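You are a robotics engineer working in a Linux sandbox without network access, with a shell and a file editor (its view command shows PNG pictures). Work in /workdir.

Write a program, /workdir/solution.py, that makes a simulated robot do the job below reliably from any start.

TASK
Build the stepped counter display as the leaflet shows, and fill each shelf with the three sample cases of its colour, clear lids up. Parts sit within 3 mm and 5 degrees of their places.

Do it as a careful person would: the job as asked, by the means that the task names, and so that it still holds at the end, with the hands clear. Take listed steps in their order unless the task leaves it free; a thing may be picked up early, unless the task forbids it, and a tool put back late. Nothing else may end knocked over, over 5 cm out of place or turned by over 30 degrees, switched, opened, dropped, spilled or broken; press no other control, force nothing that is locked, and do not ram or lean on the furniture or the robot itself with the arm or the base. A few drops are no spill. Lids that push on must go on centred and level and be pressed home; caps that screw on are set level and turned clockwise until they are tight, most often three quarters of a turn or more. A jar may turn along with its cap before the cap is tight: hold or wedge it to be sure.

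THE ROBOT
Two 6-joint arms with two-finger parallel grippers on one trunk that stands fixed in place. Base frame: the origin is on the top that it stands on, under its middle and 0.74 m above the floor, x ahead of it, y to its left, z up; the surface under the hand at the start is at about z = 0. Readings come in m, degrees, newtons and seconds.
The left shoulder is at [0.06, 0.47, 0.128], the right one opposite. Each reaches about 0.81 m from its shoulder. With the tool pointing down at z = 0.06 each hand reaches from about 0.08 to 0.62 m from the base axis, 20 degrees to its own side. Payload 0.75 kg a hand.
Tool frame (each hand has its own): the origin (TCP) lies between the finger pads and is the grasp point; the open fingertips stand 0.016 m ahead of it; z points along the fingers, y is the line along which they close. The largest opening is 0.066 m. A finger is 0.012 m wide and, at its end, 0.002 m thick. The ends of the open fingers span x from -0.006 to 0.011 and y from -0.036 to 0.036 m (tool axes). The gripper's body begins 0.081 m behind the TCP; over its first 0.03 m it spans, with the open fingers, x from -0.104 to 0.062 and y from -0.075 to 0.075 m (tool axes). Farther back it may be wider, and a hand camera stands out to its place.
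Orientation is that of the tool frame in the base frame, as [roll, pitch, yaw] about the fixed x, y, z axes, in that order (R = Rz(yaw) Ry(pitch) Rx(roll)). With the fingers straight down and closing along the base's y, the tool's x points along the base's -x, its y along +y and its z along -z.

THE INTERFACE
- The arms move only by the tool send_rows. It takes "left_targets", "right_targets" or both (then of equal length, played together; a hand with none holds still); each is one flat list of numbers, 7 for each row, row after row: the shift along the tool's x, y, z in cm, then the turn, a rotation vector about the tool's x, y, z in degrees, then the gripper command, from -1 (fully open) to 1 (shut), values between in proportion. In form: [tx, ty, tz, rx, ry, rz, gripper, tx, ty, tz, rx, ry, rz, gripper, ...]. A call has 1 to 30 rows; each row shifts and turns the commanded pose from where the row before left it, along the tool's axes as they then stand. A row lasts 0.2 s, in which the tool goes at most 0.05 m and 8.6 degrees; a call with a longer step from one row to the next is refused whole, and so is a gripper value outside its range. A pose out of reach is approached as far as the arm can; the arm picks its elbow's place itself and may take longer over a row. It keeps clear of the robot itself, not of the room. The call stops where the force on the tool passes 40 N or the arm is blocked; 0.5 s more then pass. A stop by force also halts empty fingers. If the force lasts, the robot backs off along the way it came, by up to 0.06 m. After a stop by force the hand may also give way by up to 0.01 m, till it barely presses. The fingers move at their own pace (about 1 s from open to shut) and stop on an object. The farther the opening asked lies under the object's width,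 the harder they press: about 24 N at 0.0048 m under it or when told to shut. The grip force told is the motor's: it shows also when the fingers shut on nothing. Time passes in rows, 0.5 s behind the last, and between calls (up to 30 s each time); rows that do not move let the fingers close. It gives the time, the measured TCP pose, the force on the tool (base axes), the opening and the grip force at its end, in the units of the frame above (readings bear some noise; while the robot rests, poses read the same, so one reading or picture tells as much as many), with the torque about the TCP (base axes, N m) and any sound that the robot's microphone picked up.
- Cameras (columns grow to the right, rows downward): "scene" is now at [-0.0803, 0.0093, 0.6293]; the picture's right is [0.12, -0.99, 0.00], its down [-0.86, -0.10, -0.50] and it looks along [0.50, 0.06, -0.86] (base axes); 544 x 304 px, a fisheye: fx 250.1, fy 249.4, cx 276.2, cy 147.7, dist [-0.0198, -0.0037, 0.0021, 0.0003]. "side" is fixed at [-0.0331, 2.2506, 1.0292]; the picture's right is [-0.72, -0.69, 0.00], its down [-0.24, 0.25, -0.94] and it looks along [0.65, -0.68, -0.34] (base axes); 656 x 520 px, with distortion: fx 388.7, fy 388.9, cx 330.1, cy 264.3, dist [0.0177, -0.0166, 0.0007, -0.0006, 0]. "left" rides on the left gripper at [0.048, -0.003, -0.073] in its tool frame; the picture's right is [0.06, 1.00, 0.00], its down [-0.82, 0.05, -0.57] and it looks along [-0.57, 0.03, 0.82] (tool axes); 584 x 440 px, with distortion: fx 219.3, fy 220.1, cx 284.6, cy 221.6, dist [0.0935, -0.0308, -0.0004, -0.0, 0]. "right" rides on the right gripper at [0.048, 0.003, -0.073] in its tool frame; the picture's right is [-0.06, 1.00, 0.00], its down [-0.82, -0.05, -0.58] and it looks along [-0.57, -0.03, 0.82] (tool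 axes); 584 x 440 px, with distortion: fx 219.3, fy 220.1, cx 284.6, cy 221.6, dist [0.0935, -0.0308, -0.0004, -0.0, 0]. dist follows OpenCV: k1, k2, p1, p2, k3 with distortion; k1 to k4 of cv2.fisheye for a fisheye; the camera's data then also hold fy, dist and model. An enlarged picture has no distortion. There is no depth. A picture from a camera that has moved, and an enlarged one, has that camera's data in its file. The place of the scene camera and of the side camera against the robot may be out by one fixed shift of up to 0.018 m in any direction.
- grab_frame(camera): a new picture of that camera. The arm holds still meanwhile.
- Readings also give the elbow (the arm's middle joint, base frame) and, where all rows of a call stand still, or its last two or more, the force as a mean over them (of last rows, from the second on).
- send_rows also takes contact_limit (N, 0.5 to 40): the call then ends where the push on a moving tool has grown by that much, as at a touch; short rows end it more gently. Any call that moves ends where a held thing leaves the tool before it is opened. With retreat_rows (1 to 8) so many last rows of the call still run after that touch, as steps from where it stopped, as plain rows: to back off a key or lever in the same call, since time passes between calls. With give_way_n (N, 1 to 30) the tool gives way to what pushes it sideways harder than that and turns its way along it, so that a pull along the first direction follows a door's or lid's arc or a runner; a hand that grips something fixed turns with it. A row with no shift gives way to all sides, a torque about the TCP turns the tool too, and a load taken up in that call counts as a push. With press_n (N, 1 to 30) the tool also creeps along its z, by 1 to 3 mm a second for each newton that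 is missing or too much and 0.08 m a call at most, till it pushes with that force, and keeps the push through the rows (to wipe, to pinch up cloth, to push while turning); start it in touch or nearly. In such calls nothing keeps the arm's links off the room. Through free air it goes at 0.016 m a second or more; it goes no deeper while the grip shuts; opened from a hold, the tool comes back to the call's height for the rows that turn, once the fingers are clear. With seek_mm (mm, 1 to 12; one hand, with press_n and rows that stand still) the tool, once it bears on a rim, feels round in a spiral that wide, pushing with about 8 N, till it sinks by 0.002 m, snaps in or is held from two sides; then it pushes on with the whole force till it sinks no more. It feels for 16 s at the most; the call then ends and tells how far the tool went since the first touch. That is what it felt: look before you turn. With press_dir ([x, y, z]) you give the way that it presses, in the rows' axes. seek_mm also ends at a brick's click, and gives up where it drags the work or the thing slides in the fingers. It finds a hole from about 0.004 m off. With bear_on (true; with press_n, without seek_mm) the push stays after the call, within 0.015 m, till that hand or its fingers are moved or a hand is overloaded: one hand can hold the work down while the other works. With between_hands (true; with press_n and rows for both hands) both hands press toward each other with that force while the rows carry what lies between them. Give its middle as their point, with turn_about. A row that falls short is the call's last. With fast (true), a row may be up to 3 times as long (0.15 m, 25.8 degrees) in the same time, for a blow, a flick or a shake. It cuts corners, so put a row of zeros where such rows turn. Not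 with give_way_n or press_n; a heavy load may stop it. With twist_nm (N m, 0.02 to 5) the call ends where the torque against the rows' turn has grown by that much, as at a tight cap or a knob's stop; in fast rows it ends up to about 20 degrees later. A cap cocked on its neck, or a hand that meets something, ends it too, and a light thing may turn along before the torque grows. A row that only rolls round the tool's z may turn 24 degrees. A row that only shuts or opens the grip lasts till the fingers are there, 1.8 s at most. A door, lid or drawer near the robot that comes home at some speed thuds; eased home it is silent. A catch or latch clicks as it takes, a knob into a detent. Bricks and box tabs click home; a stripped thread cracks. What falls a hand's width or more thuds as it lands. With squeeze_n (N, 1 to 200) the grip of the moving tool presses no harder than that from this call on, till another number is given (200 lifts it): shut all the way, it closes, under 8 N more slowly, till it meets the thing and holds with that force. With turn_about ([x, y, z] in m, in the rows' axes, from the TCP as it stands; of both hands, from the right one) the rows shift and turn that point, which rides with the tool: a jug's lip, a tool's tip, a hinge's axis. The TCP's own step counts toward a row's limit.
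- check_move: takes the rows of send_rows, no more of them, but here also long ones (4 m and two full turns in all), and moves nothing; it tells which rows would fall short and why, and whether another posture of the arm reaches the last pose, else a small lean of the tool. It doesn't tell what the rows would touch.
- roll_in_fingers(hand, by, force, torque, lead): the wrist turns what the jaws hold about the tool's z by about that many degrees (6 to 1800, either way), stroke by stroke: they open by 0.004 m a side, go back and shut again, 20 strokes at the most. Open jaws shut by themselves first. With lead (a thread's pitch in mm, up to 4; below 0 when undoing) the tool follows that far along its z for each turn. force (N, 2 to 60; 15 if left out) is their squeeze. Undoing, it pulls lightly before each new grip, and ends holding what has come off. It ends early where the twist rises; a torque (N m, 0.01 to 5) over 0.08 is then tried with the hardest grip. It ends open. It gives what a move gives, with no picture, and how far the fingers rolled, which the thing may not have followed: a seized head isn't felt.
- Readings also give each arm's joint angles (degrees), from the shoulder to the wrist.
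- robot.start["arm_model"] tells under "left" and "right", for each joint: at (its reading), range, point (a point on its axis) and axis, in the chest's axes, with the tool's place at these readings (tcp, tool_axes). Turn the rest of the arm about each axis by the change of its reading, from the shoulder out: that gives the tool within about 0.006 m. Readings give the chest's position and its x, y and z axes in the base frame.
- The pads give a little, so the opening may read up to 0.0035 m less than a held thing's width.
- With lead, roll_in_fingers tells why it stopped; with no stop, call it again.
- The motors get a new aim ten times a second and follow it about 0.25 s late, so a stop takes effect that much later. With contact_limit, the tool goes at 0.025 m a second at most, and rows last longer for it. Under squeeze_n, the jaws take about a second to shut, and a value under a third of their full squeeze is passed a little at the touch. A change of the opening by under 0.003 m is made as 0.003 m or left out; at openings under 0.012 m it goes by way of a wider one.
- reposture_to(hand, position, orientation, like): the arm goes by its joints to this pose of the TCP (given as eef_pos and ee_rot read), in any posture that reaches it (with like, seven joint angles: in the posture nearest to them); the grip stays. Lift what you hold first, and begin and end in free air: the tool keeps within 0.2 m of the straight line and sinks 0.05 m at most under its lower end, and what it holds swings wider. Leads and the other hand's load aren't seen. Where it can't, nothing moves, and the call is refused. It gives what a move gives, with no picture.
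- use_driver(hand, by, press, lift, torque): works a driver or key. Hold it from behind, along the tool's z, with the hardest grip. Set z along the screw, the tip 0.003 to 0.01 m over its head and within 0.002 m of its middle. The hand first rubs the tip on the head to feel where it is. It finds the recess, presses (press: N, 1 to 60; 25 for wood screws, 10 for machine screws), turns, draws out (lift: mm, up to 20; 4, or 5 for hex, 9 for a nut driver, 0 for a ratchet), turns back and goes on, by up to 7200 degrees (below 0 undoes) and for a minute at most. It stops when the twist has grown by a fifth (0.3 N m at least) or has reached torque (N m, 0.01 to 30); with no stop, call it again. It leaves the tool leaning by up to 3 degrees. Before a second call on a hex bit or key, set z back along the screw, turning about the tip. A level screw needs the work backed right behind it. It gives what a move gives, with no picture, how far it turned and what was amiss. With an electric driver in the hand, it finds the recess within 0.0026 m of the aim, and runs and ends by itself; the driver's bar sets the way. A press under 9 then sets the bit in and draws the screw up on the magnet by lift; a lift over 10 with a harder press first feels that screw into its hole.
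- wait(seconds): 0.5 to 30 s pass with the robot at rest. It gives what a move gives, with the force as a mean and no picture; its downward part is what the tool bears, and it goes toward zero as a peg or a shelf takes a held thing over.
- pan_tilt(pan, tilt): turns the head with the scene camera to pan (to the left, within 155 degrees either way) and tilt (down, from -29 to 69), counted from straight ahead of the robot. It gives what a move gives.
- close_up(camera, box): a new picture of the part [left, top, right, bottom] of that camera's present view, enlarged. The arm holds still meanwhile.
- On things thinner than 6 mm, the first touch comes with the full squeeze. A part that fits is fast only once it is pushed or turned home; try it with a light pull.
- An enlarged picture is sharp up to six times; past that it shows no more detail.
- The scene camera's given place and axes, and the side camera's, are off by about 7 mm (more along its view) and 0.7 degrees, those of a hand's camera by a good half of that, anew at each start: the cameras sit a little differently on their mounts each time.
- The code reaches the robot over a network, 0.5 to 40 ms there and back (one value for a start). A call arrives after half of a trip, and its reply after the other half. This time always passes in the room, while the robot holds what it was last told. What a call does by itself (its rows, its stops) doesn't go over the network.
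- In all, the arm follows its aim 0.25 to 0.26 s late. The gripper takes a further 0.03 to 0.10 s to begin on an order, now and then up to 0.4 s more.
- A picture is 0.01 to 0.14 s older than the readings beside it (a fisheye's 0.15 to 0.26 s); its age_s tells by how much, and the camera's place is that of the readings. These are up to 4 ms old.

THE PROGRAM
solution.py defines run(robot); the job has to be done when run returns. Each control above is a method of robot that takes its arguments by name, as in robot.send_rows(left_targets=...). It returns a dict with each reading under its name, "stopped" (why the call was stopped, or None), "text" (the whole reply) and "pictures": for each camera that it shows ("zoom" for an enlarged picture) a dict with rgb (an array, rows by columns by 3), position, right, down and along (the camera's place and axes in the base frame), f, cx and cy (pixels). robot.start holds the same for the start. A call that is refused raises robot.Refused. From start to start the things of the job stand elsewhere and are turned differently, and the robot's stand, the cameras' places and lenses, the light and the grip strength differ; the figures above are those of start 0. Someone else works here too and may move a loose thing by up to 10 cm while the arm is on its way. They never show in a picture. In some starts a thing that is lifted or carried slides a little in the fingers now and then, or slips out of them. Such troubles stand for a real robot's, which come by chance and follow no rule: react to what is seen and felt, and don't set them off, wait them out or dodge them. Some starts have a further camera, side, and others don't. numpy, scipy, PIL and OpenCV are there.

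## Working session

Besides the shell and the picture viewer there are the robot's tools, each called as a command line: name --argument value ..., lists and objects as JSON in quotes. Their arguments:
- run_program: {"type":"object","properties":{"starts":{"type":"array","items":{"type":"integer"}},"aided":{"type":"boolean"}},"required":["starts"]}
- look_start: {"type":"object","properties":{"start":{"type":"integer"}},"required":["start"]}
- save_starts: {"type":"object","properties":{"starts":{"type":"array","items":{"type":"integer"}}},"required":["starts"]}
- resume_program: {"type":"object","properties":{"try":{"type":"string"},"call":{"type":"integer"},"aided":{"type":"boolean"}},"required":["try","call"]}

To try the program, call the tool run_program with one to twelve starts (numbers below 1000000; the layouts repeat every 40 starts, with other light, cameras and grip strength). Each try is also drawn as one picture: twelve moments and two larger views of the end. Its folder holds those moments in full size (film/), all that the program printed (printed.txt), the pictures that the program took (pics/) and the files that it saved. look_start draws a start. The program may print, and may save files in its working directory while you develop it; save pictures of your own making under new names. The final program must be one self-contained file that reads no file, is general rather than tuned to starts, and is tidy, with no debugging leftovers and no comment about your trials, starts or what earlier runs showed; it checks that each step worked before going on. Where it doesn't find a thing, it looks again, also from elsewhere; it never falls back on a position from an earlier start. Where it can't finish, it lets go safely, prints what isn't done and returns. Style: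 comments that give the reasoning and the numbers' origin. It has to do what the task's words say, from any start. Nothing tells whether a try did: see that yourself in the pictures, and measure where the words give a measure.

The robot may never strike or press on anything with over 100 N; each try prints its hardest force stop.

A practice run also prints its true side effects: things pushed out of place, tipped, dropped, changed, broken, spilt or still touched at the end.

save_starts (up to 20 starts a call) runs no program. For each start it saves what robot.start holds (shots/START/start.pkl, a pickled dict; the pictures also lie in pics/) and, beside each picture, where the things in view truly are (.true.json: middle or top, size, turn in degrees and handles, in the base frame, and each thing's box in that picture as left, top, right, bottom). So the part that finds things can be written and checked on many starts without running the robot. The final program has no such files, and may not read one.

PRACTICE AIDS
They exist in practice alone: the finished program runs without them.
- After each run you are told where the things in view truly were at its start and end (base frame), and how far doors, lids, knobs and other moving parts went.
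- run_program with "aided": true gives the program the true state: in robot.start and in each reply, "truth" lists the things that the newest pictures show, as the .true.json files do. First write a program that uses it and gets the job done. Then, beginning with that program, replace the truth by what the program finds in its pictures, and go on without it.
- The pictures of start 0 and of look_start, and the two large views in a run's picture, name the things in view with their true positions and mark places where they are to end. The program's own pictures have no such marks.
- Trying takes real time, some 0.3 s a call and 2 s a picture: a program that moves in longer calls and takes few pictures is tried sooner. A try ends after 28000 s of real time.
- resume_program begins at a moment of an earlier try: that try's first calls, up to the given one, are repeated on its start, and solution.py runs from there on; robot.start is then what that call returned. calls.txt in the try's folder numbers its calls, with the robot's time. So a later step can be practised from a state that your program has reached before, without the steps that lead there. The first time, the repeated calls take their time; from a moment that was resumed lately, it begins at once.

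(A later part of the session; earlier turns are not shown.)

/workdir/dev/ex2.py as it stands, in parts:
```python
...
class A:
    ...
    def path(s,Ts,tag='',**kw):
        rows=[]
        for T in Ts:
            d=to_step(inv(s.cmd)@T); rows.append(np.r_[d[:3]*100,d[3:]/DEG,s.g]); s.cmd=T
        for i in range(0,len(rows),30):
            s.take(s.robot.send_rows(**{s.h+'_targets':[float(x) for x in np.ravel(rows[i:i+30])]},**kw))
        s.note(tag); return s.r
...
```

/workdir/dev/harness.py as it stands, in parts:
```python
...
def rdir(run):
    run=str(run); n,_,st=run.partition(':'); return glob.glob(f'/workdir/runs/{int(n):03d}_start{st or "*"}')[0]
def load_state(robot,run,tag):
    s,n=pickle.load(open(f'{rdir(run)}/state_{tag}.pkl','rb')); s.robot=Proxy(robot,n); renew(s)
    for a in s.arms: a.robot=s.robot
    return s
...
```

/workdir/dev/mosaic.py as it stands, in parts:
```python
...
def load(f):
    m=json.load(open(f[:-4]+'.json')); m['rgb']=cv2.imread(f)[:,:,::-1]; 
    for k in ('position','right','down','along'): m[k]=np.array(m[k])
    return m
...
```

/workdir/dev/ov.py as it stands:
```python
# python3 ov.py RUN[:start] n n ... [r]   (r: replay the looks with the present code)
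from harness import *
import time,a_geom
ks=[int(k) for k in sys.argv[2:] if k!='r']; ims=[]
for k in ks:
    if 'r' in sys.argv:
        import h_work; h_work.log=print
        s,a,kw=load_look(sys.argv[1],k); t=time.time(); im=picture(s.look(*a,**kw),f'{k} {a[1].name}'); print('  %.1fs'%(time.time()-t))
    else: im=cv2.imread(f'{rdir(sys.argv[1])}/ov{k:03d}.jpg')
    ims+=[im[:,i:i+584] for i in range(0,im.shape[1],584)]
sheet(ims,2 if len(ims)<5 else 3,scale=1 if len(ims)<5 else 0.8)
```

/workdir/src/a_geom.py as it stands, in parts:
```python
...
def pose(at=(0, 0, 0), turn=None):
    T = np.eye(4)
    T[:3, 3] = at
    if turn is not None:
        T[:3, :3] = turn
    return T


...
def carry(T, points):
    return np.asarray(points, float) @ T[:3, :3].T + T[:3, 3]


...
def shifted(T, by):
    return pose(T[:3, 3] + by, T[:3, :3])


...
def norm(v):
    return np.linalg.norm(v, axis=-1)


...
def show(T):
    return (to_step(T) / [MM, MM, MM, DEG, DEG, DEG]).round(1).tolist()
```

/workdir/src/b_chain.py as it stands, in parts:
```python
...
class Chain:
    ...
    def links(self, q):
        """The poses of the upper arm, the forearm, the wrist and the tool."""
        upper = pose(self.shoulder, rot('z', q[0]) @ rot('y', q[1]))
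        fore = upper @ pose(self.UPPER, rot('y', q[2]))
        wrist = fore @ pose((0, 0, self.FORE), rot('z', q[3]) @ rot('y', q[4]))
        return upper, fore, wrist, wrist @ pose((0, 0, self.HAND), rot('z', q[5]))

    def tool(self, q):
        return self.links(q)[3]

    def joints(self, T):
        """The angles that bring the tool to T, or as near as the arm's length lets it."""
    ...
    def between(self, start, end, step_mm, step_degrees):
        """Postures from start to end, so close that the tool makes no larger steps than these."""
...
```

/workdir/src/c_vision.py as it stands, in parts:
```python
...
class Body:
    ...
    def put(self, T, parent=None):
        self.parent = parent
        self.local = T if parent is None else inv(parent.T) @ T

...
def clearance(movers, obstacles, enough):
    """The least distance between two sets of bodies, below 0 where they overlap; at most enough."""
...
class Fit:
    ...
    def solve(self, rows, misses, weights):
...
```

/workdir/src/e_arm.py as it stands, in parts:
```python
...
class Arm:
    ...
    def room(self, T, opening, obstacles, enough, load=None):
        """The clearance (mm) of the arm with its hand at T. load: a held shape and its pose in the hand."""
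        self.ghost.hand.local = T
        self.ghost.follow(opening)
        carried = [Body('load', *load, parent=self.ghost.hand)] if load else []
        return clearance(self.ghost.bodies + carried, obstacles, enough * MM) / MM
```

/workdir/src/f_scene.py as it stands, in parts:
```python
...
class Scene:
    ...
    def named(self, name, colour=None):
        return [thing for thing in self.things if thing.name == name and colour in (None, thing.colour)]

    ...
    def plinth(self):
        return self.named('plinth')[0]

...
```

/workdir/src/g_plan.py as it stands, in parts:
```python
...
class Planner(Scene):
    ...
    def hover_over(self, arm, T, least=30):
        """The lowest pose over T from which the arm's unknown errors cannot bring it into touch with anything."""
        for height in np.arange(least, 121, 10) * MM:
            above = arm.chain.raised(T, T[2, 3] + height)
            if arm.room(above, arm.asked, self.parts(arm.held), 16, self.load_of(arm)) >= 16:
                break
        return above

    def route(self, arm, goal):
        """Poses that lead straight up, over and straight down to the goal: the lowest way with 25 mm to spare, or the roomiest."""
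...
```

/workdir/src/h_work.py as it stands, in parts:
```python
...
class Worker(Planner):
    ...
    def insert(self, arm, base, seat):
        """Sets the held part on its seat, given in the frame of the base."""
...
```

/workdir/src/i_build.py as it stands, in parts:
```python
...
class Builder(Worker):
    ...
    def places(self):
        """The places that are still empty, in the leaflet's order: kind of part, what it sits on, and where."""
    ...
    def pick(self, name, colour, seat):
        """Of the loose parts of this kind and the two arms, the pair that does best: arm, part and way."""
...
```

```bash
cd /workdir; dev/tr 40:0 6
```

```text
opening 47.5
lifted 47.5 [558.1 -258.1 38.1 -0.0 1.0 12.3]
[51] look right plinth q0.66 all0.81 [[246] [171] [114 111 114]] held0.73 hand [0.7 11.6 0.6 1.5 -1.3 -4.4] [-0.4 -0.2 0.0 0.3 -0.1 0.4]
  seen [1.9 -9.9 50.1 0.3 0.3 -0.3]
[52] look right plinth q0.61 all0.79 [[266] [89 193] [125 123]] held0.75 hand [0.2 11.3 1.1 1.4 -1.1 -4.4] [1.3 -0.2 -1.0 0.2 -7.0 0.5]
  seen [1.1 1.5 22.3 6.6 0.1 -0.1]
TROUBLE the shelf has turned too far in the fingers
--
opening 47.5
lifted 47.5 [557.7 -257.5 37.8 0.2 0.3 11.9]
[55] look right plinth q0.63 all0.81 [[252] [167 167] [113 114]] held0.72 hand [0.3 11.1 1.0 1.3 -1.1 -4.3] [-0.6 -0.1 0.1 -0.5 -0.0 0.3]
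  seen [2.6 -9.5 48.4 -0.5 0.7 -0.2]
[56] look right plinth q0.60 all0.79 [[262] [80 198] [132 132]] held0.76 hand [0.5 11.5 0.7 1.4 -1.2 -4.4] [1.1 -0.3 -1.1 -0.2 -7.7 0.4]
  seen [-2.0 -0.7 21.4 7.2 -0.7 0.3]
TROUBLE the shelf has turned too far in the fingers
--
at shelf [-0.2 -0.0 -0.1 0.1 0.1 0.4]
opening 47.5
lifted 47.5 [559.5 -256.9 37.8 0.1 -0.2 12.2]
[59] look right plinth q0.65 all0.81 [[252] [171 170] [111 113 113]] held0.72 hand [0.4 11.1 0.7 1.3 -1.1 -4.3] [-0.7 -0.1 0.8 -0.4 2.6 0.1]
  seen [2.5 -10.8 46.7 -2.8 0.5 -0.1]
[60] look right plinth q0.58 all0.64 [[238] [43 66 70] [77 73] [78 75] [76 79 79]] held0.39 hand [-0.9 12.0 -0.1 1.6 -1.2 -4.7] [-1.4 -0.5 -4.9 1.1 1.9 -0.3]
TROUBLE the shelf is not where it was
--
opening 47.300000000000004
lifted 47.300000000000004 [560.3 -257.4 37.4 0.0 -0.2 11.9]
[63] look right plinth q0.66 all0.81 [[255] [173] [118 118]] held0.72 hand [0.6 11.5 0.7 1.4 -1.1 -4.3] [-0.2 -0.3 0.1 -0.7 -0.2 0.2]
  seen [3.0 -9.4 46.2 -0.2 0.8 -0.1]
[64] look right plinth q0.56 all0.79 [[253] [42 189] [135]] held0.76 hand [0.4 11.3 0.7 1.3 -1.1 -4.3] [2.8 0.2 -2.3 1.3 -11.4 0.5]
  seen [0.3 -1.3 18.3 10.0 -2.1 -0.5]
TROUBLE the shelf has turned too far in the fingers
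--
FILL case yellow [0.0 0.0 4.0] left 0.48 [597.4 354.2 3.9 -0.0 0.0 88.4] [4.1 -0.0 27.1 -173.9 0.0 46.6]
[119] look left case q0.74 all0.74 [[31 31]]  hand [5.9 -5.3 -9.7 -0.8 -3.5 0.0] 
[120] look left case q0.73 all0.73 [[35]]  hand [6.1 -5.0 -9.2 -0.9 -3.6 -0.0] 
at case [-0.9 -0.1 -0.7 -0.7 -0.2 0.2]
opening 34.0
lifted 34.0 [598.3 353.3 38.9 -0.7 -0.7 88.7]
TROUBLE the left arm stopped: stopped in row 8 (left hand): the arm was blocked (upper arm on something outside); the commanded pose is now the measured one
--
[129] look right plinth q0.55 all0.67 [[277] [77 78 78] [154 154]] held0.67 hand [-0.0 14.7 -2.4 -0.2 -1.1 -5.6] [-1.4 -0.1 2.1 -0.1 0.2 0.1]
  seen [0.5 0.9 30.7 0.7 0.2 0.3]
[130] look right plinth q0.51 all0.68 [[277 277] [77 75 77] [150 151]] held0.67 hand [0.3 14.5 -2.8 -0.2 -1.2 -5.6] [-1.4 -0.2 2.1 0.0 0.2 0.2]
  seen [-0.5 0.4 42.3 0.1 0.2 -0.1]
  lower [1.1 0.4 8.8] [1.0 0.5 7.4] [0.5 0.5 5.4] [0.6 1.0 3.7] [0.8 0.4 2.0] [1.0 1.7 2.3] [0.9 1.7 2.2]
[131] look right plinth q0.36 all0.65 [[296] [64 65 65] [185 184] [709]] held0.65 hand [0.4 15.8 -2.6 -0.4 -1.0 -5.7] [-1.6 0.0 2.1 0.1 1.1 -0.0]
TROUBLE the plinth is not where it was
--
[132] look right plinth q0.48 all0.67 [[273] [71 72 72] [144 145]] held0.65 hand [0.2 14.0 -2.8 -0.2 -1.2 -5.5] [-1.7 0.0 2.1 -0.1 1.9 0.1]
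  seen [-0.7 -0.3 51.3 -0.9 0.1 -0.0]
[133] look right plinth q0.54 all0.67 [[278] [74 74 74] [146 146 145]] held0.66 hand [0.2 14.6 -2.7 -0.3 -1.2 -5.6] [-1.6 -0.1 2.1 -0.1 1.9 0.1]
  seen [-0.7 -0.8 36.5 -0.4 -0.0 0.1]
  lower [1.0 0.3 9.4] [0.6 0.4 5.8] [1.1 -0.3 4.0] [1.1 0.0 2.0] [0.8 1.1 0.9] [0.8 1.9 1.2] [0.8 2.5 1.2]
[134] look right plinth q0.33 all0.65 [[307] [65 66 65] [184 185 187] [703]] held0.64 hand [0.2 16.1 -3.1 -0.5 -1.0 -5.7] [-1.9 0.0 2.3 0.2 2.7 -0.1]
TROUBLE the plinth is not where it was
```

```bash
cd /workdir/dev; python3 ov.py 40:10 19 20 17 18; ./lg 40:10 'look right plinth|^at plinth|stroke' | head -14
```

```text
stroke left [1.1 88.0 30.1 0.0 168.0 0.0] 7 7
at plinth [-0.4 0.2 -0.2 0.1 -1.0 0.5]
stroke right [2.4 -88.0 29.9 -176.1 0.0 37.4] 8 18
look right plinth q0.75 all0.72 [[9 115 113]]  hand [-7.2 -14.9 -10.1 1.9 -6.1 -1.7] 
look right plinth q0.63 all0.71 [[26 70 67]]  hand [-6.8 -16.0 -8.4 1.6 -5.9 -0.9] 
at plinth [-0.4 0.4 -0.6 -0.0 0.2 0.8]
stroke right [33.9 88.0 30.1 -179.0 0.0 18.8] 10 10
look right plinth q0.75 all0.80 [[62 146 144]]  hand [-13.4 -1.6 -0.9 -4.9 -3.2 -1.7] 
look right plinth q0.64 all0.73 [[111 111 110]]  hand [-14.5 -2.0 -0.7 -4.7 -2.9 -0.7] 
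at plinth [-0.4 0.1 -1.2 0.2 0.0 0.8]
stroke right [4.5 88.0 29.5 0.0 180.0 0.0] 2 2
look right plinth q0.51 all0.55 [[16 57 58]]  hand [10.5 -9.2 -15.3 3.2 -5.7 -3.2] 
look right plinth q0.63 all0.55 [[8 33 29]]  hand [13.9 -12.8 -12.4 3.0 -5.1 -2.0] 
at plinth [0.2 -0.7 -5.6 1.3 0.7 1.2]
```

View /workdir/dev/v/t.png

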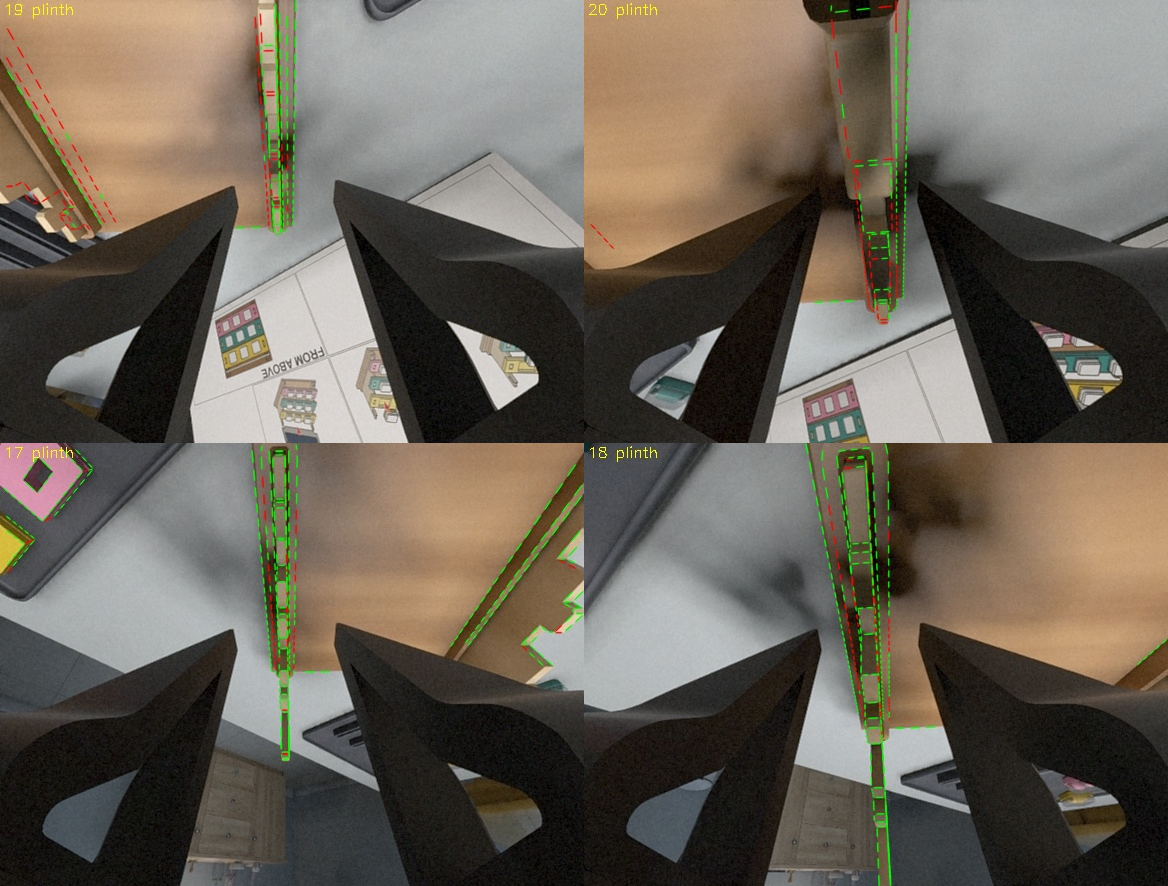

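```bash
cd /workdir/dev; cat > t25.py <<'E'
from harness import *
from i_build import *
def last(run):
    fs=glob.glob(f'{rdir(run)}/state_*.pkl'); return pickle.load(open(max(fs,key=lambda f:int(f.split('_')[-1][:-4])),'rb'))[0]
def twist(bias): return np.r_[bias[:3,3]/MM,Rotation.from_matrix(bias[:3,:3]).as_rotvec()/DEG]
def feats(arm,T,P):
    ch=arm.chain; q=ch.joints(T); p=T[:3,3]; up,fo,wr,to=ch.links(q)
    ax=[(UP,ch.shoulder),(up[:3,1],ch.shoulder),(fo[:3,1],fo[:3,3]),(fo[:3,2],wr[:3,3]),(wr[:3,1],wr[:3,3]),(wr[:3,2],p)]
    col=lambda a,o:np.r_[np.cross(a,p-o)*DEG/MM,a]
    J=[col(*x) for x in ax]
    F=[j*P['q'] for j in J]+[np.r_[e,0,0,0]*s for e,s in zip(np.eye(3),(P['t'],P['t'],P['tz']))]+[col(e,np.array([.5,0,0]))*P['r'] for e in np.eye(3)]
    F+=[np.r_[e,0,0,0]*P['ht'] for e in T[:3,:3].T]+[np.r_[0,0,0,e]*P['hr'] for e in T[:3,:3].T]
    F+=[j*P['g']*(a-m)/45 for j,a,m in zip(J,q,(0,30,70,0,80,0))]
    return np.array(F).T
DATA=[]
for run in sys.argv[1:]:
    s=last(run)
    for arm in s.arms: DATA.append((run,arm,[(T,twist(b)) for T,b in arm.biases]))
def evaluate(P,verbose=False):
    E=[]
    for run,arm,recs in DATA:
        F=[feats(arm,T,P) for T,_ in recs]; N=np.array([P['nt']]*3+[P['nr']]*3)
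        for i,(T,b) in enumerate(recs):
            if i==0 or gap(T,recs[i-1][0])[0]<60: continue
            d=[np.dot(gap(R,T),(1,2)) for R,_ in recs[:i]]; k=len(d)-1-np.argmin(d[::-1])
            w=1/(1+(np.array(d)/P['L'])**2)
            A=np.concatenate([f/N[:,None]*x**.5 for f,x in zip(F[:i],w)]); y=np.concatenate([r[1]/N*x**.5 for r,x in zip(recs[:i],w)])
            c=np.linalg.solve(A.T@A+np.eye(A.shape[1]),A.T@y); e=F[i]@c-b; n=recs[k][1]-b
            E.append([d[k],norm(n[:3]),norm(n[3:]),norm(e[:3]),norm(e[3:])])
            if verbose and max(E[-1][3]/8,E[-1][4]/3.5)>1: print(run,arm.name,i,np.round(E[-1],1),b.round(1))
    E=np.array(E); out=[]
    for lo,hi in((0,60),(60,150),(150,1e4)):
        m=(E[:,0]>=lo)&(E[:,0]<hi); out.append(f'n{m.sum()} nn {np.sqrt((E[m,1:3]**2).mean(0)).round(1)} lin {np.sqrt((E[m,3:]**2).mean(0)).round(1)}')
    return ' | '.join(out)
P=dict(q=1.5,t=7,tz=3,r=.7,ht=2,hr=1,g=.3,nt=1.5,nr=.7,L=200)
print(evaluate(P,True))
for k in P:
    for f in (0.01 if k in('ht','hr','g','r') else .5,2.5): print(k,f,evaluate({**P,k:P[k]*f}))
E
python3 t25.py 40:0 40:3 40:5 40:10
```

```text
40:3 right 24 [227.3   5.5   3.7  13.1   3. ] [-10.3 -14.5   3.8   2.6   1.7  -3.4]
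40:10 right 4 [126.    8.2   2.9  15.4   1. ] [13.6  2.3 15.4  6.   2.8  3. ]
40:10 right 5 [94.9  5.1  1.3 10.7  0.9] [18.2  1.8 13.2  5.5  2.   2.1]
40:10 right 6 [473.2  18.9   0.6   8.8   3. ] [ 9.4  7.1 -2.6  5.8  1.6  1.8]
n29 nn [1.  0.4] lin [0.7 0.2] | n78 nn [2.7 1. ] lin [2.5 0.6] | n49 nn [5.2 1.6] lin [3.7 1.1]
q 0.5 n29 nn [1.  0.4] lin [0.7 0.3] | n78 nn [2.7 1. ] lin [2.4 0.7] | n49 nn [5.2 1.6] lin [4.1 1.6]
q 2.5 n29 nn [1.  0.4] lin [0.7 0.2] | n78 nn [2.7 1. ] lin [2.6 0.5] | n49 nn [5.2 1.6] lin [3.9 0.8]
t 0.5 n29 nn [1.  0.4] lin [0.7 0.2] | n78 nn [2.7 1. ] lin [2.6 0.6] | n49 nn [5.2 1.6] lin [4.2 1.2]
t 2.5 n29 nn [1.  0.4] lin [0.7 0.2] | n78 nn [2.7 1. ] lin [2.4 0.6] | n49 nn [5.2 1.6] lin [3.7 1. ]
tz 0.5 n29 nn [1.  0.4] lin [0.7 0.2] | n78 nn [2.7 1. ] lin [2.5 0.6] | n49 nn [5.2 1.6] lin [3.7 1.1]
tz 2.5 n29 nn [1.  0.4] lin [0.7 0.2] | n78 nn [2.7 1. ] lin [2.5 0.6] | n49 nn [5.2 1.6] lin [3.8 1.1]
r 0.01 n29 nn [1.  0.4] lin [0.8 0.2] | n78 nn [2.7 1. ] lin [2.5 0.6] | n49 nn [5.2 1.6] lin [3.7 1.2]
r 2.5 n29 nn [1.  0.4] lin [0.7 0.2] | n78 nn [2.7 1. ] lin [2.6 0.6] | n49 nn [5.2 1.6] lin [4.5 1. ]
ht 0.01 n29 nn [1.  0.4] lin [0.8 0.2] | n78 nn [2.7 1. ] lin [2.6 0.6] | n49 nn [5.2 1.6] lin [3.8 1.1]
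ht 2.5 n29 nn [1.  0.4] lin [0.7 0.2] | n78 nn [2.7 1. ] lin [2.4 0.6] | n49 nn [5.2 1.6] lin [4.3 1.1]
hr 0.01 n29 nn [1.  0.4] lin [0.7 0.2] | n78 nn [2.7 1. ] lin [2.5 0.6] | n49 nn [5.2 1.6] lin [3.8 0.9]
hr 2.5 n29 nn [1.  0.4] lin [0.7 0.2] | n78 nn [2.7 1. ] lin [2.4 0.6] | n49 nn [5.2 1.6] lin [3.8 1.5]
g 0.01 n29 nn [1.  0.4] lin [0.7 0.2] | n78 nn [2.7 1. ] lin [2.5 0.6] | n49 nn [5.2 1.6] lin [3.7 1.1]
g 2.5 n29 nn [1.  0.4] lin [0.7 0.2] | n78 nn [2.7 1. ] lin [2.5 0.6] | n49 nn [5.2 1.6] lin [3.8 1.2]
nt 0.5 n29 nn [1.  0.4] lin [0.7 0.2] | n78 nn [2.7 1. ] lin [2.4 0.6] | n49 nn [5.2 1.6] lin [4.1 1.2]
nt 2.5 n29 nn [1.  0.4] lin [0.8 0.2] | n78 nn [2.7 1. ] lin [2.7 0.6] | n49 nn [5.2 1.6] lin [4.1 1.1]
nr 0.5 n29 nn [1.  0.4] lin [0.6 0.2] | n78 nn [2.7 1. ] lin [2.5 0.5] | n49 nn [5.2 1.6] lin [3.7 0.9]
nr 2.5 n29 nn [1.  0.4] lin [0.7 0.4] | n78 nn [2.7 1. ] lin [2.4 1. ] | n49 nn [5.2 1.6] lin [3.8 1.8]
L 0.5 n29 nn [1.  0.4] lin [0.6 0.2] | n78 nn [2.7 1. ] lin [2.4 0.6] | n49 nn [5.2 1.6] lin [3.9 1.5]
L 2.5 n29 nn [1.  0.4] lin [0.8 0.2] | n78 nn [2.7 1. ] lin [2.6 0.6] | n49 nn [5.2 1.6] lin [4.1 0.9]
```

```bash
cd /workdir/dev; python3 - <<'E'
import re
s=open('t25.py').read()
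s=s.replace("def evaluate","DATA=[(r,a,[x for i,x in enumerate(recs) if not(r=='40:10' and a.name=='right' and i in(4,5))]) for r,a,recs in DATA]\ndef evaluate")
s=s.replace("P=dict(q=1.5,t=7,tz=3,r=.7,ht=2,hr=1,g=.3,nt=1.5,nr=.7,L=200)","P=dict(q=2.5,t=8,tz=4,r=.7,ht=0,hr=0,g=0,nt=1.5,nr=.4,L=300)")
s=s[:s.index("for k in P:")]+'''for ch in (dict(q=1.5),dict(q=4),dict(r=.3),dict(r=1.5),dict(ht=2),dict(hr=.3),dict(g=.3),dict(L=1e4),dict(L=120),dict(nt=3),dict(nr=.2),dict(t=14)): print(ch,evaluate({**P,**ch}))
for run,arm,recs in DATA:
    N=np.array([1.5]*3+[.4]*3); A=np.concatenate([feats(arm,T,P)/N[:,None] for T,_ in recs]); y=np.concatenate([b/N for _,b in recs])
    c=np.linalg.solve(A.T@A+np.eye(A.shape[1]),A.T@y); print(run,arm.name,(c[:12]*np.r_[[P['q']]*6,P['t'],P['t'],P['tz'],[P['r']]*3]).round(1),((A@c-y).reshape(-1,6).std(0)*N).round(1))
'''
open('t25.py','w').write(s)
E
python3 t25.py 40:0 40:3 40:5 40:10
```

```text
40:3 right 24 [227.3   5.5   3.7  15.    2.7] [-10.3 -14.5   3.8   2.6   1.7  -3.4]
40:5 left 32 [98.6  3.2  3.6  5.2  3.7] [  6.2 -19.1  -0.5   0.2   1.5   3.5]
n29 nn [1.  0.4] lin [0.8 0.2] | n76 nn [2.5 0.9] lin [1.5 0.5] | n49 nn [4.6 1.6] lin [3.6 0.6]
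{'q': 1.5} n29 nn [1.  0.4] lin [0.8 0.2] | n76 nn [2.5 0.9] lin [1.5 0.6] | n49 nn [4.6 1.6] lin [3.7 0.7]
{'q': 4} n29 nn [1.  0.4] lin [0.8 0.2] | n76 nn [2.5 0.9] lin [1.5 0.6] | n49 nn [4.6 1.6] lin [3.6 0.7]
{'r': 0.3} n29 nn [1.  0.4] lin [0.8 0.2] | n76 nn [2.5 0.9] lin [1.5 0.6] | n49 nn [4.6 1.6] lin [3.5 0.7]
{'r': 1.5} n29 nn [1.  0.4] lin [0.8 0.2] | n76 nn [2.5 0.9] lin [1.6 0.5] | n49 nn [4.6 1.6] lin [4.  0.7]
{'ht': 2} n29 nn [1.  0.4] lin [0.7 0.2] | n76 nn [2.5 0.9] lin [1.3 0.5] | n49 nn [4.6 1.6] lin [3.3 0.7]
{'hr': 0.3} n29 nn [1.  0.4] lin [0.7 0.2] | n76 nn [2.5 0.9] lin [1.5 0.5] | n49 nn [4.6 1.6] lin [3.5 0.6]
{'g': 0.3} n29 nn [1.  0.4] lin [0.8 0.2] | n76 nn [2.5 0.9] lin [1.4 0.6] | n49 nn [4.6 1.6] lin [3.6 0.7]
{'L': 10000.0} n29 nn [1.  0.4] lin [0.9 0.2] | n76 nn [2.5 0.9] lin [1.6 0.6] | n49 nn [4.6 1.6] lin [3.6 0.6]
{'L': 120} n29 nn [1.  0.4] lin [0.7 0.2] | n76 nn [2.5 0.9] lin [1.4 0.5] | n49 nn [4.6 1.6] lin [3.7 0.7]
{'nt': 3} n29 nn [1.  0.4] lin [0.8 0.2] | n76 nn [2.5 0.9] lin [1.7 0.5] | n49 nn [4.6 1.6] lin [3.8 0.7]
{'nr': 0.2} n29 nn [1.  0.4] lin [0.8 0.2] | n76 nn [2.5 0.9] lin [1.6 0.5] | n49 nn [4.6 1.6] lin [3.7 0.7]
{'t': 14} n29 nn [1.  0.4] lin [0.8 0.2] | n76 nn [2.5 0.9] lin [1.5 0.6] | n49 nn [4.6 1.6] lin [3.5 0.6]
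40:0 left [ 1.1  0.1  0.  -3.5 -0.1  2.1 -7.2  8.3  2.4 -0.3 -0.1  0.1] [0.6 0.6 0.6 0.2 0.3 0.2]
40:0 right [ 1.1 -0.2 -0.1 -1.9 -0.3 -3.9 -3.4  5.9 -2.9  0.   0.3 -0.5] [0.7 0.5 0.5 0.2 0.3 0.1]
40:3 left [-1.3 -0.1  0.4  1.  -0.6  2.8  7.4 -8.8  0.3 -0.  -0.3 -0.1] [0.8 0.6 0.5 0.1 0.2 0.1]
40:3 right [ -1.6   0.5  -0.1   2.7  -2.5   2.3 -16.2 -11.1   4.8   0.2   0.3  -0.5] [1.5 1.3 3.2 0.3 0.5 0.1]
40:5 left [  0.8  -0.9   0.4  -3.7   0.7  -1.7  11.2 -10.5  -5.4  -0.1   0.4  -0. ] [0.7 1.1 0.7 0.5 0.3 0.2]
40:5 right [-1.5  0.1 -0.1  1.2  1.5 -1.8  0.8 -6.3  2.3  0.4  0.3  0.3] [1.  0.8 0.7 0.2 0.1 0.1]
40:10 left [ 0.9  0.3  0.2  0.  -0.  -0.1  8.4 -1.3  2.7 -0.2 -0.6 -0.4] [1.1 0.8 0.4 0.2 0.2 0.2]
40:10 right [-1.5  0.4 -1.2  5.1 -1.2 -3.8  4.1  3.3  0.1  0.4  0.2 -0.1] [0.7 0.9 0.5 0.1 0.2 0.1]
```

```bash
cd /workdir/dev; grep -B32 -A3 "was blocked" ../runs/040_start0/log.txt | grep "STATE\|ov" ; ./lg 40:0 'look left|FILL case yellow' | tail -8 | cut -c1-150; cat > /tmp/t.py <<'E'
import sys; sys.path.insert(0,'/workdir/dev')
from harness import *
from i_build import *
class R:
    start=None; Refused=Exception
s=load_state(R(),'40:0',sys.argv[1])
arm=s.left; name,colour,base,seat=s.places()[0]
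a,part,(merit,hold,op,T)=s.pick(name,colour,base.T@seat); print(merit,show(s.plinth.T),show(s.named('easel')[0].T))
arm.hand.put(shifted(part.T@hold,UP*.035),arm.reading); part.put(shifted(part.T,UP*.035),arm.pads); arm.held=part; arm.asked=0
g=s.hover_over(arm,T@hold); way=[arm.hand.T]+s.route(arm,g)
for A,B in zip(way,way[1:]):
    for q in arm.chain.between(arm.chain.joints(A),arm.chain.joints(B),60,20):
        W=arm.chain.tool(q); arm.room(W,0,[],1)
        print(show(W)[:3],q.round(),[round(clearance([b],s.named('easel'),.1)/MM) for b in arm.ghost.links+[arm.ghost.hand]])
print(arm.chain.joints(T@hold).round(), arm.room(T@hold,45,s.named('easel'),100))
E
python3 /tmp/t.py $(grep -B32 "was blocked" ../runs/040_start0/log.txt | grep STATE | tail -1 | cut -d' ' -f2); python3 ov.py 40:3 97 98
```

```text
   ov 117 after call 1233
   ov 118 after call 1240
STATE 21 call 1244
   ov 119 after call 1245
   ov 120 after call 1253
STATE 22 call 1266
look left case q0.60 all0.63 [[269] [125 125 125] [102 149 149]]  hand [7.6 1.1 -7.5 1.7 -0.8 -1.3] 
FILL case yellow [0.0 0.0 4.0] left 0.48 [597.4 354.2 3.9 -0.0 0.0 88.4] [4.1 -0.0 27.1 -173.9 0.0 46.6]
look left case q0.74 all0.74 [[31 31]]  hand [5.9 -5.3 -9.7 -0.8 -3.5 0.0] 
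look left case q0.73 all0.73 [[35]]  hand [6.1 -5.0 -9.2 -0.9 -3.6 -0.0] 
look left shelf q0.76 all0.68 [[339] [-1 77] [167 166 166]] held0.51 hand [8.0 0.6 -7.2 2.4 -1.2 -0.5] [0.7 0.1 5.0 -0.2 4.0 -0.2]
look left shelf q0.77 all0.66 [[331] [88 88 88] [159 158]] held0.50 hand [7.7 1.3 -8.3 2.0 -1.1 -0.9] [0.7 0.2 5.1 -0.2 3.9 -0.2]
look left shelf q0.71 all0.63 [[310] [109 108 107] [126 124 125]] held0.53 hand [7.7 1.2 -8.5 1.9 -1.2 -1.3] [0.6 0.2 5.1 -0.3 3.9 -0.2]
look left case q0.64 all0.69 [[341] [167 167 166] [72 156 156]]  hand [7.7 0.7 -8.6 2.0 -1.2 -1.0] 
0.48106666666667125 [457.0, 11.4, 0.1, 0.1, -0.1, 116.7] [301.9, 73.4, 0.0, 0.0, 0.0, -7.9]
[597.5, 358.3, 106.6] [ -1.  41.  55. -30.  84.  94.] [100, 100, 100]
[597.5, 358.3, 147.1] [ -1.  41.  49. -30.  91.  90.] [100, 100, 100]
[597.5, 358.3, 187.6] [ -1.  42.  39. -30.  98.  86.] [100, 100, 100]
[587.7, 360.3, 228.1] [ -1.  42.  31. -31. 105.  82.] [100, 100, 100]
[587.7, 313.1, 224.6] [ -7.  42.  31. -28. 102.  73.] [100, 100, 100]
[583.5, 265.4, 221.9] [-13.  42.  31. -25.  98.  65.] [83, 85, 100]
[574.9, 217.5, 220.2] [-19.  42.  31. -22.  95.  57.] [64, 68, 100]
[561.9, 169.9, 219.6] [-24.  42.  31. -19.  92.  48.] [47, 51, 100]
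[544.3, 122.8, 220.1] [-30.  42.  31. -16.  89.  40.] [33, 38, 100]
[522.0, 76.6, 221.6] [-36.  42.  30. -14.  85.  32.] [24, 31, 100]
[495.1, 31.8, 224.3] [-42.  42.  30. -11.  82.  23.] [16, 19, 100]
[463.3, -11.3, 228.1] [-48.  42.  30.  -8.  79.  15.] [19, 14, 100]
[474.9, -25.1, 183.1] [-48.  45.  33.  -8.  73.  16.] [15, 9, 100]
[474.9, -25.1, 138.1] [-48.  43.  45.  -8.  62.  17.] [18, 17, 100]
[-48.  44.  51.  -9.  57.  18.] 17.51276154573872
```

View /workdir/dev/v/t.png

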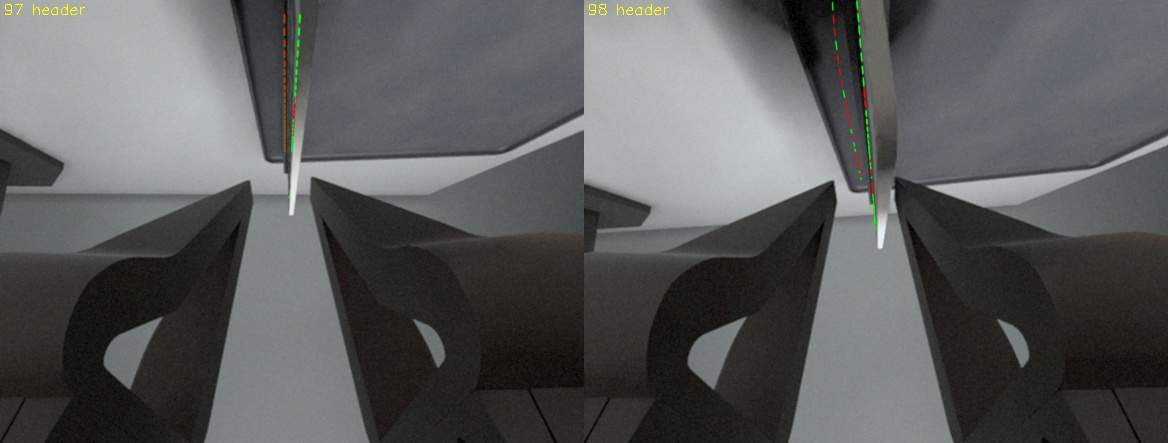

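```bash
cd /workdir/dev; cat > /tmp/t.py <<'E'
import sys; sys.path.insert(0,'/workdir/dev')
from harness import *
from i_build import *
class R:
    start=None; Refused=Exception
def edge(s,arm,Tread,off):
    q=arm.chain.joints(Tread); up,fo=arm.chain.links(q)[:2]
    E=carry(s.named('easel')[0].T,np.array([(-152,y,263) for y in np.linspace(-210,210,421)])*MM)-np.array(off)*MM
    out=[]
    for L in (up,fo):
        P=carry(inv(L),E)/MM; k=np.abs(P[:,1])<60
        out.append([P[k][i].round() .tolist() for i in (0,k.sum()//2,-1)] if k.any() else None)
    return q.round(1),out
s=load_state(R(),'40:0','22'); arm=s.left
print('blocked',show(arm.hand.T)[:3],*edge(s,arm,arm.reading.T,(-7.2,8.3,2.4)))
for run,st,offs in(('40:0','24',((-7.2,8.3,2.4),(-3.4,5.9,-2.9))),('40:3','18',((7.4,-8.8,.3),(-8,-8,3)))):
  s=load_state(R(),run,st)
  for arm,off in zip(s.arms,offs):
    rows=[]
    for T,b in arm.biases:
        Tr=pose(T[:3,3]-b[:3,3],b[:3,:3].T@T[:3,:3]); rows.append((arm.room(T,0,s.named('easel'),100),edge(s,arm,Tr,off)))
    for r in sorted(rows,key=lambda r:r[0])[:3]: print(run,arm.name,round(r[0]),*r[1])
E
python3 /tmp/t.py; python3 - <<'E'
import cv2
a=cv2.imread('/workdir/runs/040_start0/film.png'); print(a.shape)
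E
ls ../runs/040_start0/film ../runs/040_start0/pics | grep -v zoom | head -30 | tr '\n' ' '
```

```text
blocked [480.2, -14.3, 217.0] [-48.   52.1  14.2  -4.5  82.6  13.9] [[[47.0, -59.0, 276.0], [37.0, -41.0, 264.0], [28.0, -23.0, 252.0]], [[-7.0, -59.0, -27.0], [-13.0, -41.0, -41.0], [-19.0, -23.0, -54.0]]]
40:0 left 15 [-48.9  46.5  40.3  -5.2  63.7  15.1] [[[64.0, -60.0, 260.0], [55.0, -44.0, 250.0], [45.0, -29.0, 240.0]], [[29.0, -60.0, -27.0], [29.0, -44.0, -41.0], [28.0, -29.0, -55.0]]]
40:0 left 19 [-42.4  44.4  56.3   3.1  80.  -63.6] [[[54.0, -59.0, 239.0], [52.0, -55.0, 237.0], [51.0, -52.0, 235.0]], [[48.0, -59.0, -38.0], [48.0, -55.0, -41.0], [49.0, -52.0, -43.0]]]
40:0 left 20 [-42.7  43.6  54.9 -15.7  44.9  28.4] [[[59.0, -60.0, 239.0], [56.0, -55.0, 237.0], [54.0, -51.0, 235.0]], [[49.0, -60.0, -36.0], [50.0, -55.0, -39.0], [50.0, -51.0, -42.0]]]
40:0 right 45 [57.4 53.8 34.7 -6.  79.4 35.7] [None, None]
40:0 right 46 [57.6 52.6 40.5 -6.2 74.  36.9] [None, None]
40:0 right 47 [57.6 52.6 36.4 -5.7 78.  36.7] [None, None]
40:3 left 34 [-60.6  43.2  55.4  -0.4  65.5  -5.1] [None, None]
40:3 left 43 [-61.   40.   56.   -0.2  66.9  -5.2] [None, None]
40:3 left 44 [-60.7  42.7  52.4  -0.3  69.2  -5.2] [None, None]
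40:3 right 17 [57.1 43.3 57.6 -6.9 72.5 23.5] [[[60.0, -15.0, 237.0], [93.0, 23.0, 269.0], [125.0, 59.0, 299.0]], [[53.0, -15.0, -33.0], [44.0, 23.0, 11.0], [36.0, 59.0, 55.0]]]
40:3 right 19 [  40.3   42.8   58.7   -3.2   80.5 -140.1] [[[58.0, 45.0, 234.0], [62.0, 53.0, 237.0], [65.0, 59.0, 240.0]], [[56.0, 45.0, -35.0], [55.0, 53.0, -30.0], [54.0, 59.0, -26.0]]]
40:3 right 20 [57.1 42.2 58.6 -7.1 71.2 24. ] [[[64.0, -15.0, 236.0], [98.0, 22.0, 267.0], [132.0, 60.0, 298.0]], [[57.0, -15.0, -29.0], [48.0, 22.0, 15.0], [40.0, 60.0, 60.0]]]
(1000, 1280, 3)
../runs/040_start0/film: 00_0s.png 01_53s.png 02_108s.png 03_167s.png 04_259s.png 05_412s.png 06_573s.png 07_759s.png 08_938s.png 09_1159s.png 10_1430s.png 11_1675s.png  ../runs/040_start0/pics: 000_left.json 000_left.png 000_right.json 000_right.png 000_scene.json 000_scene.png 000_side.json 000_side.png 009_scene.json 009_scene.png 
```

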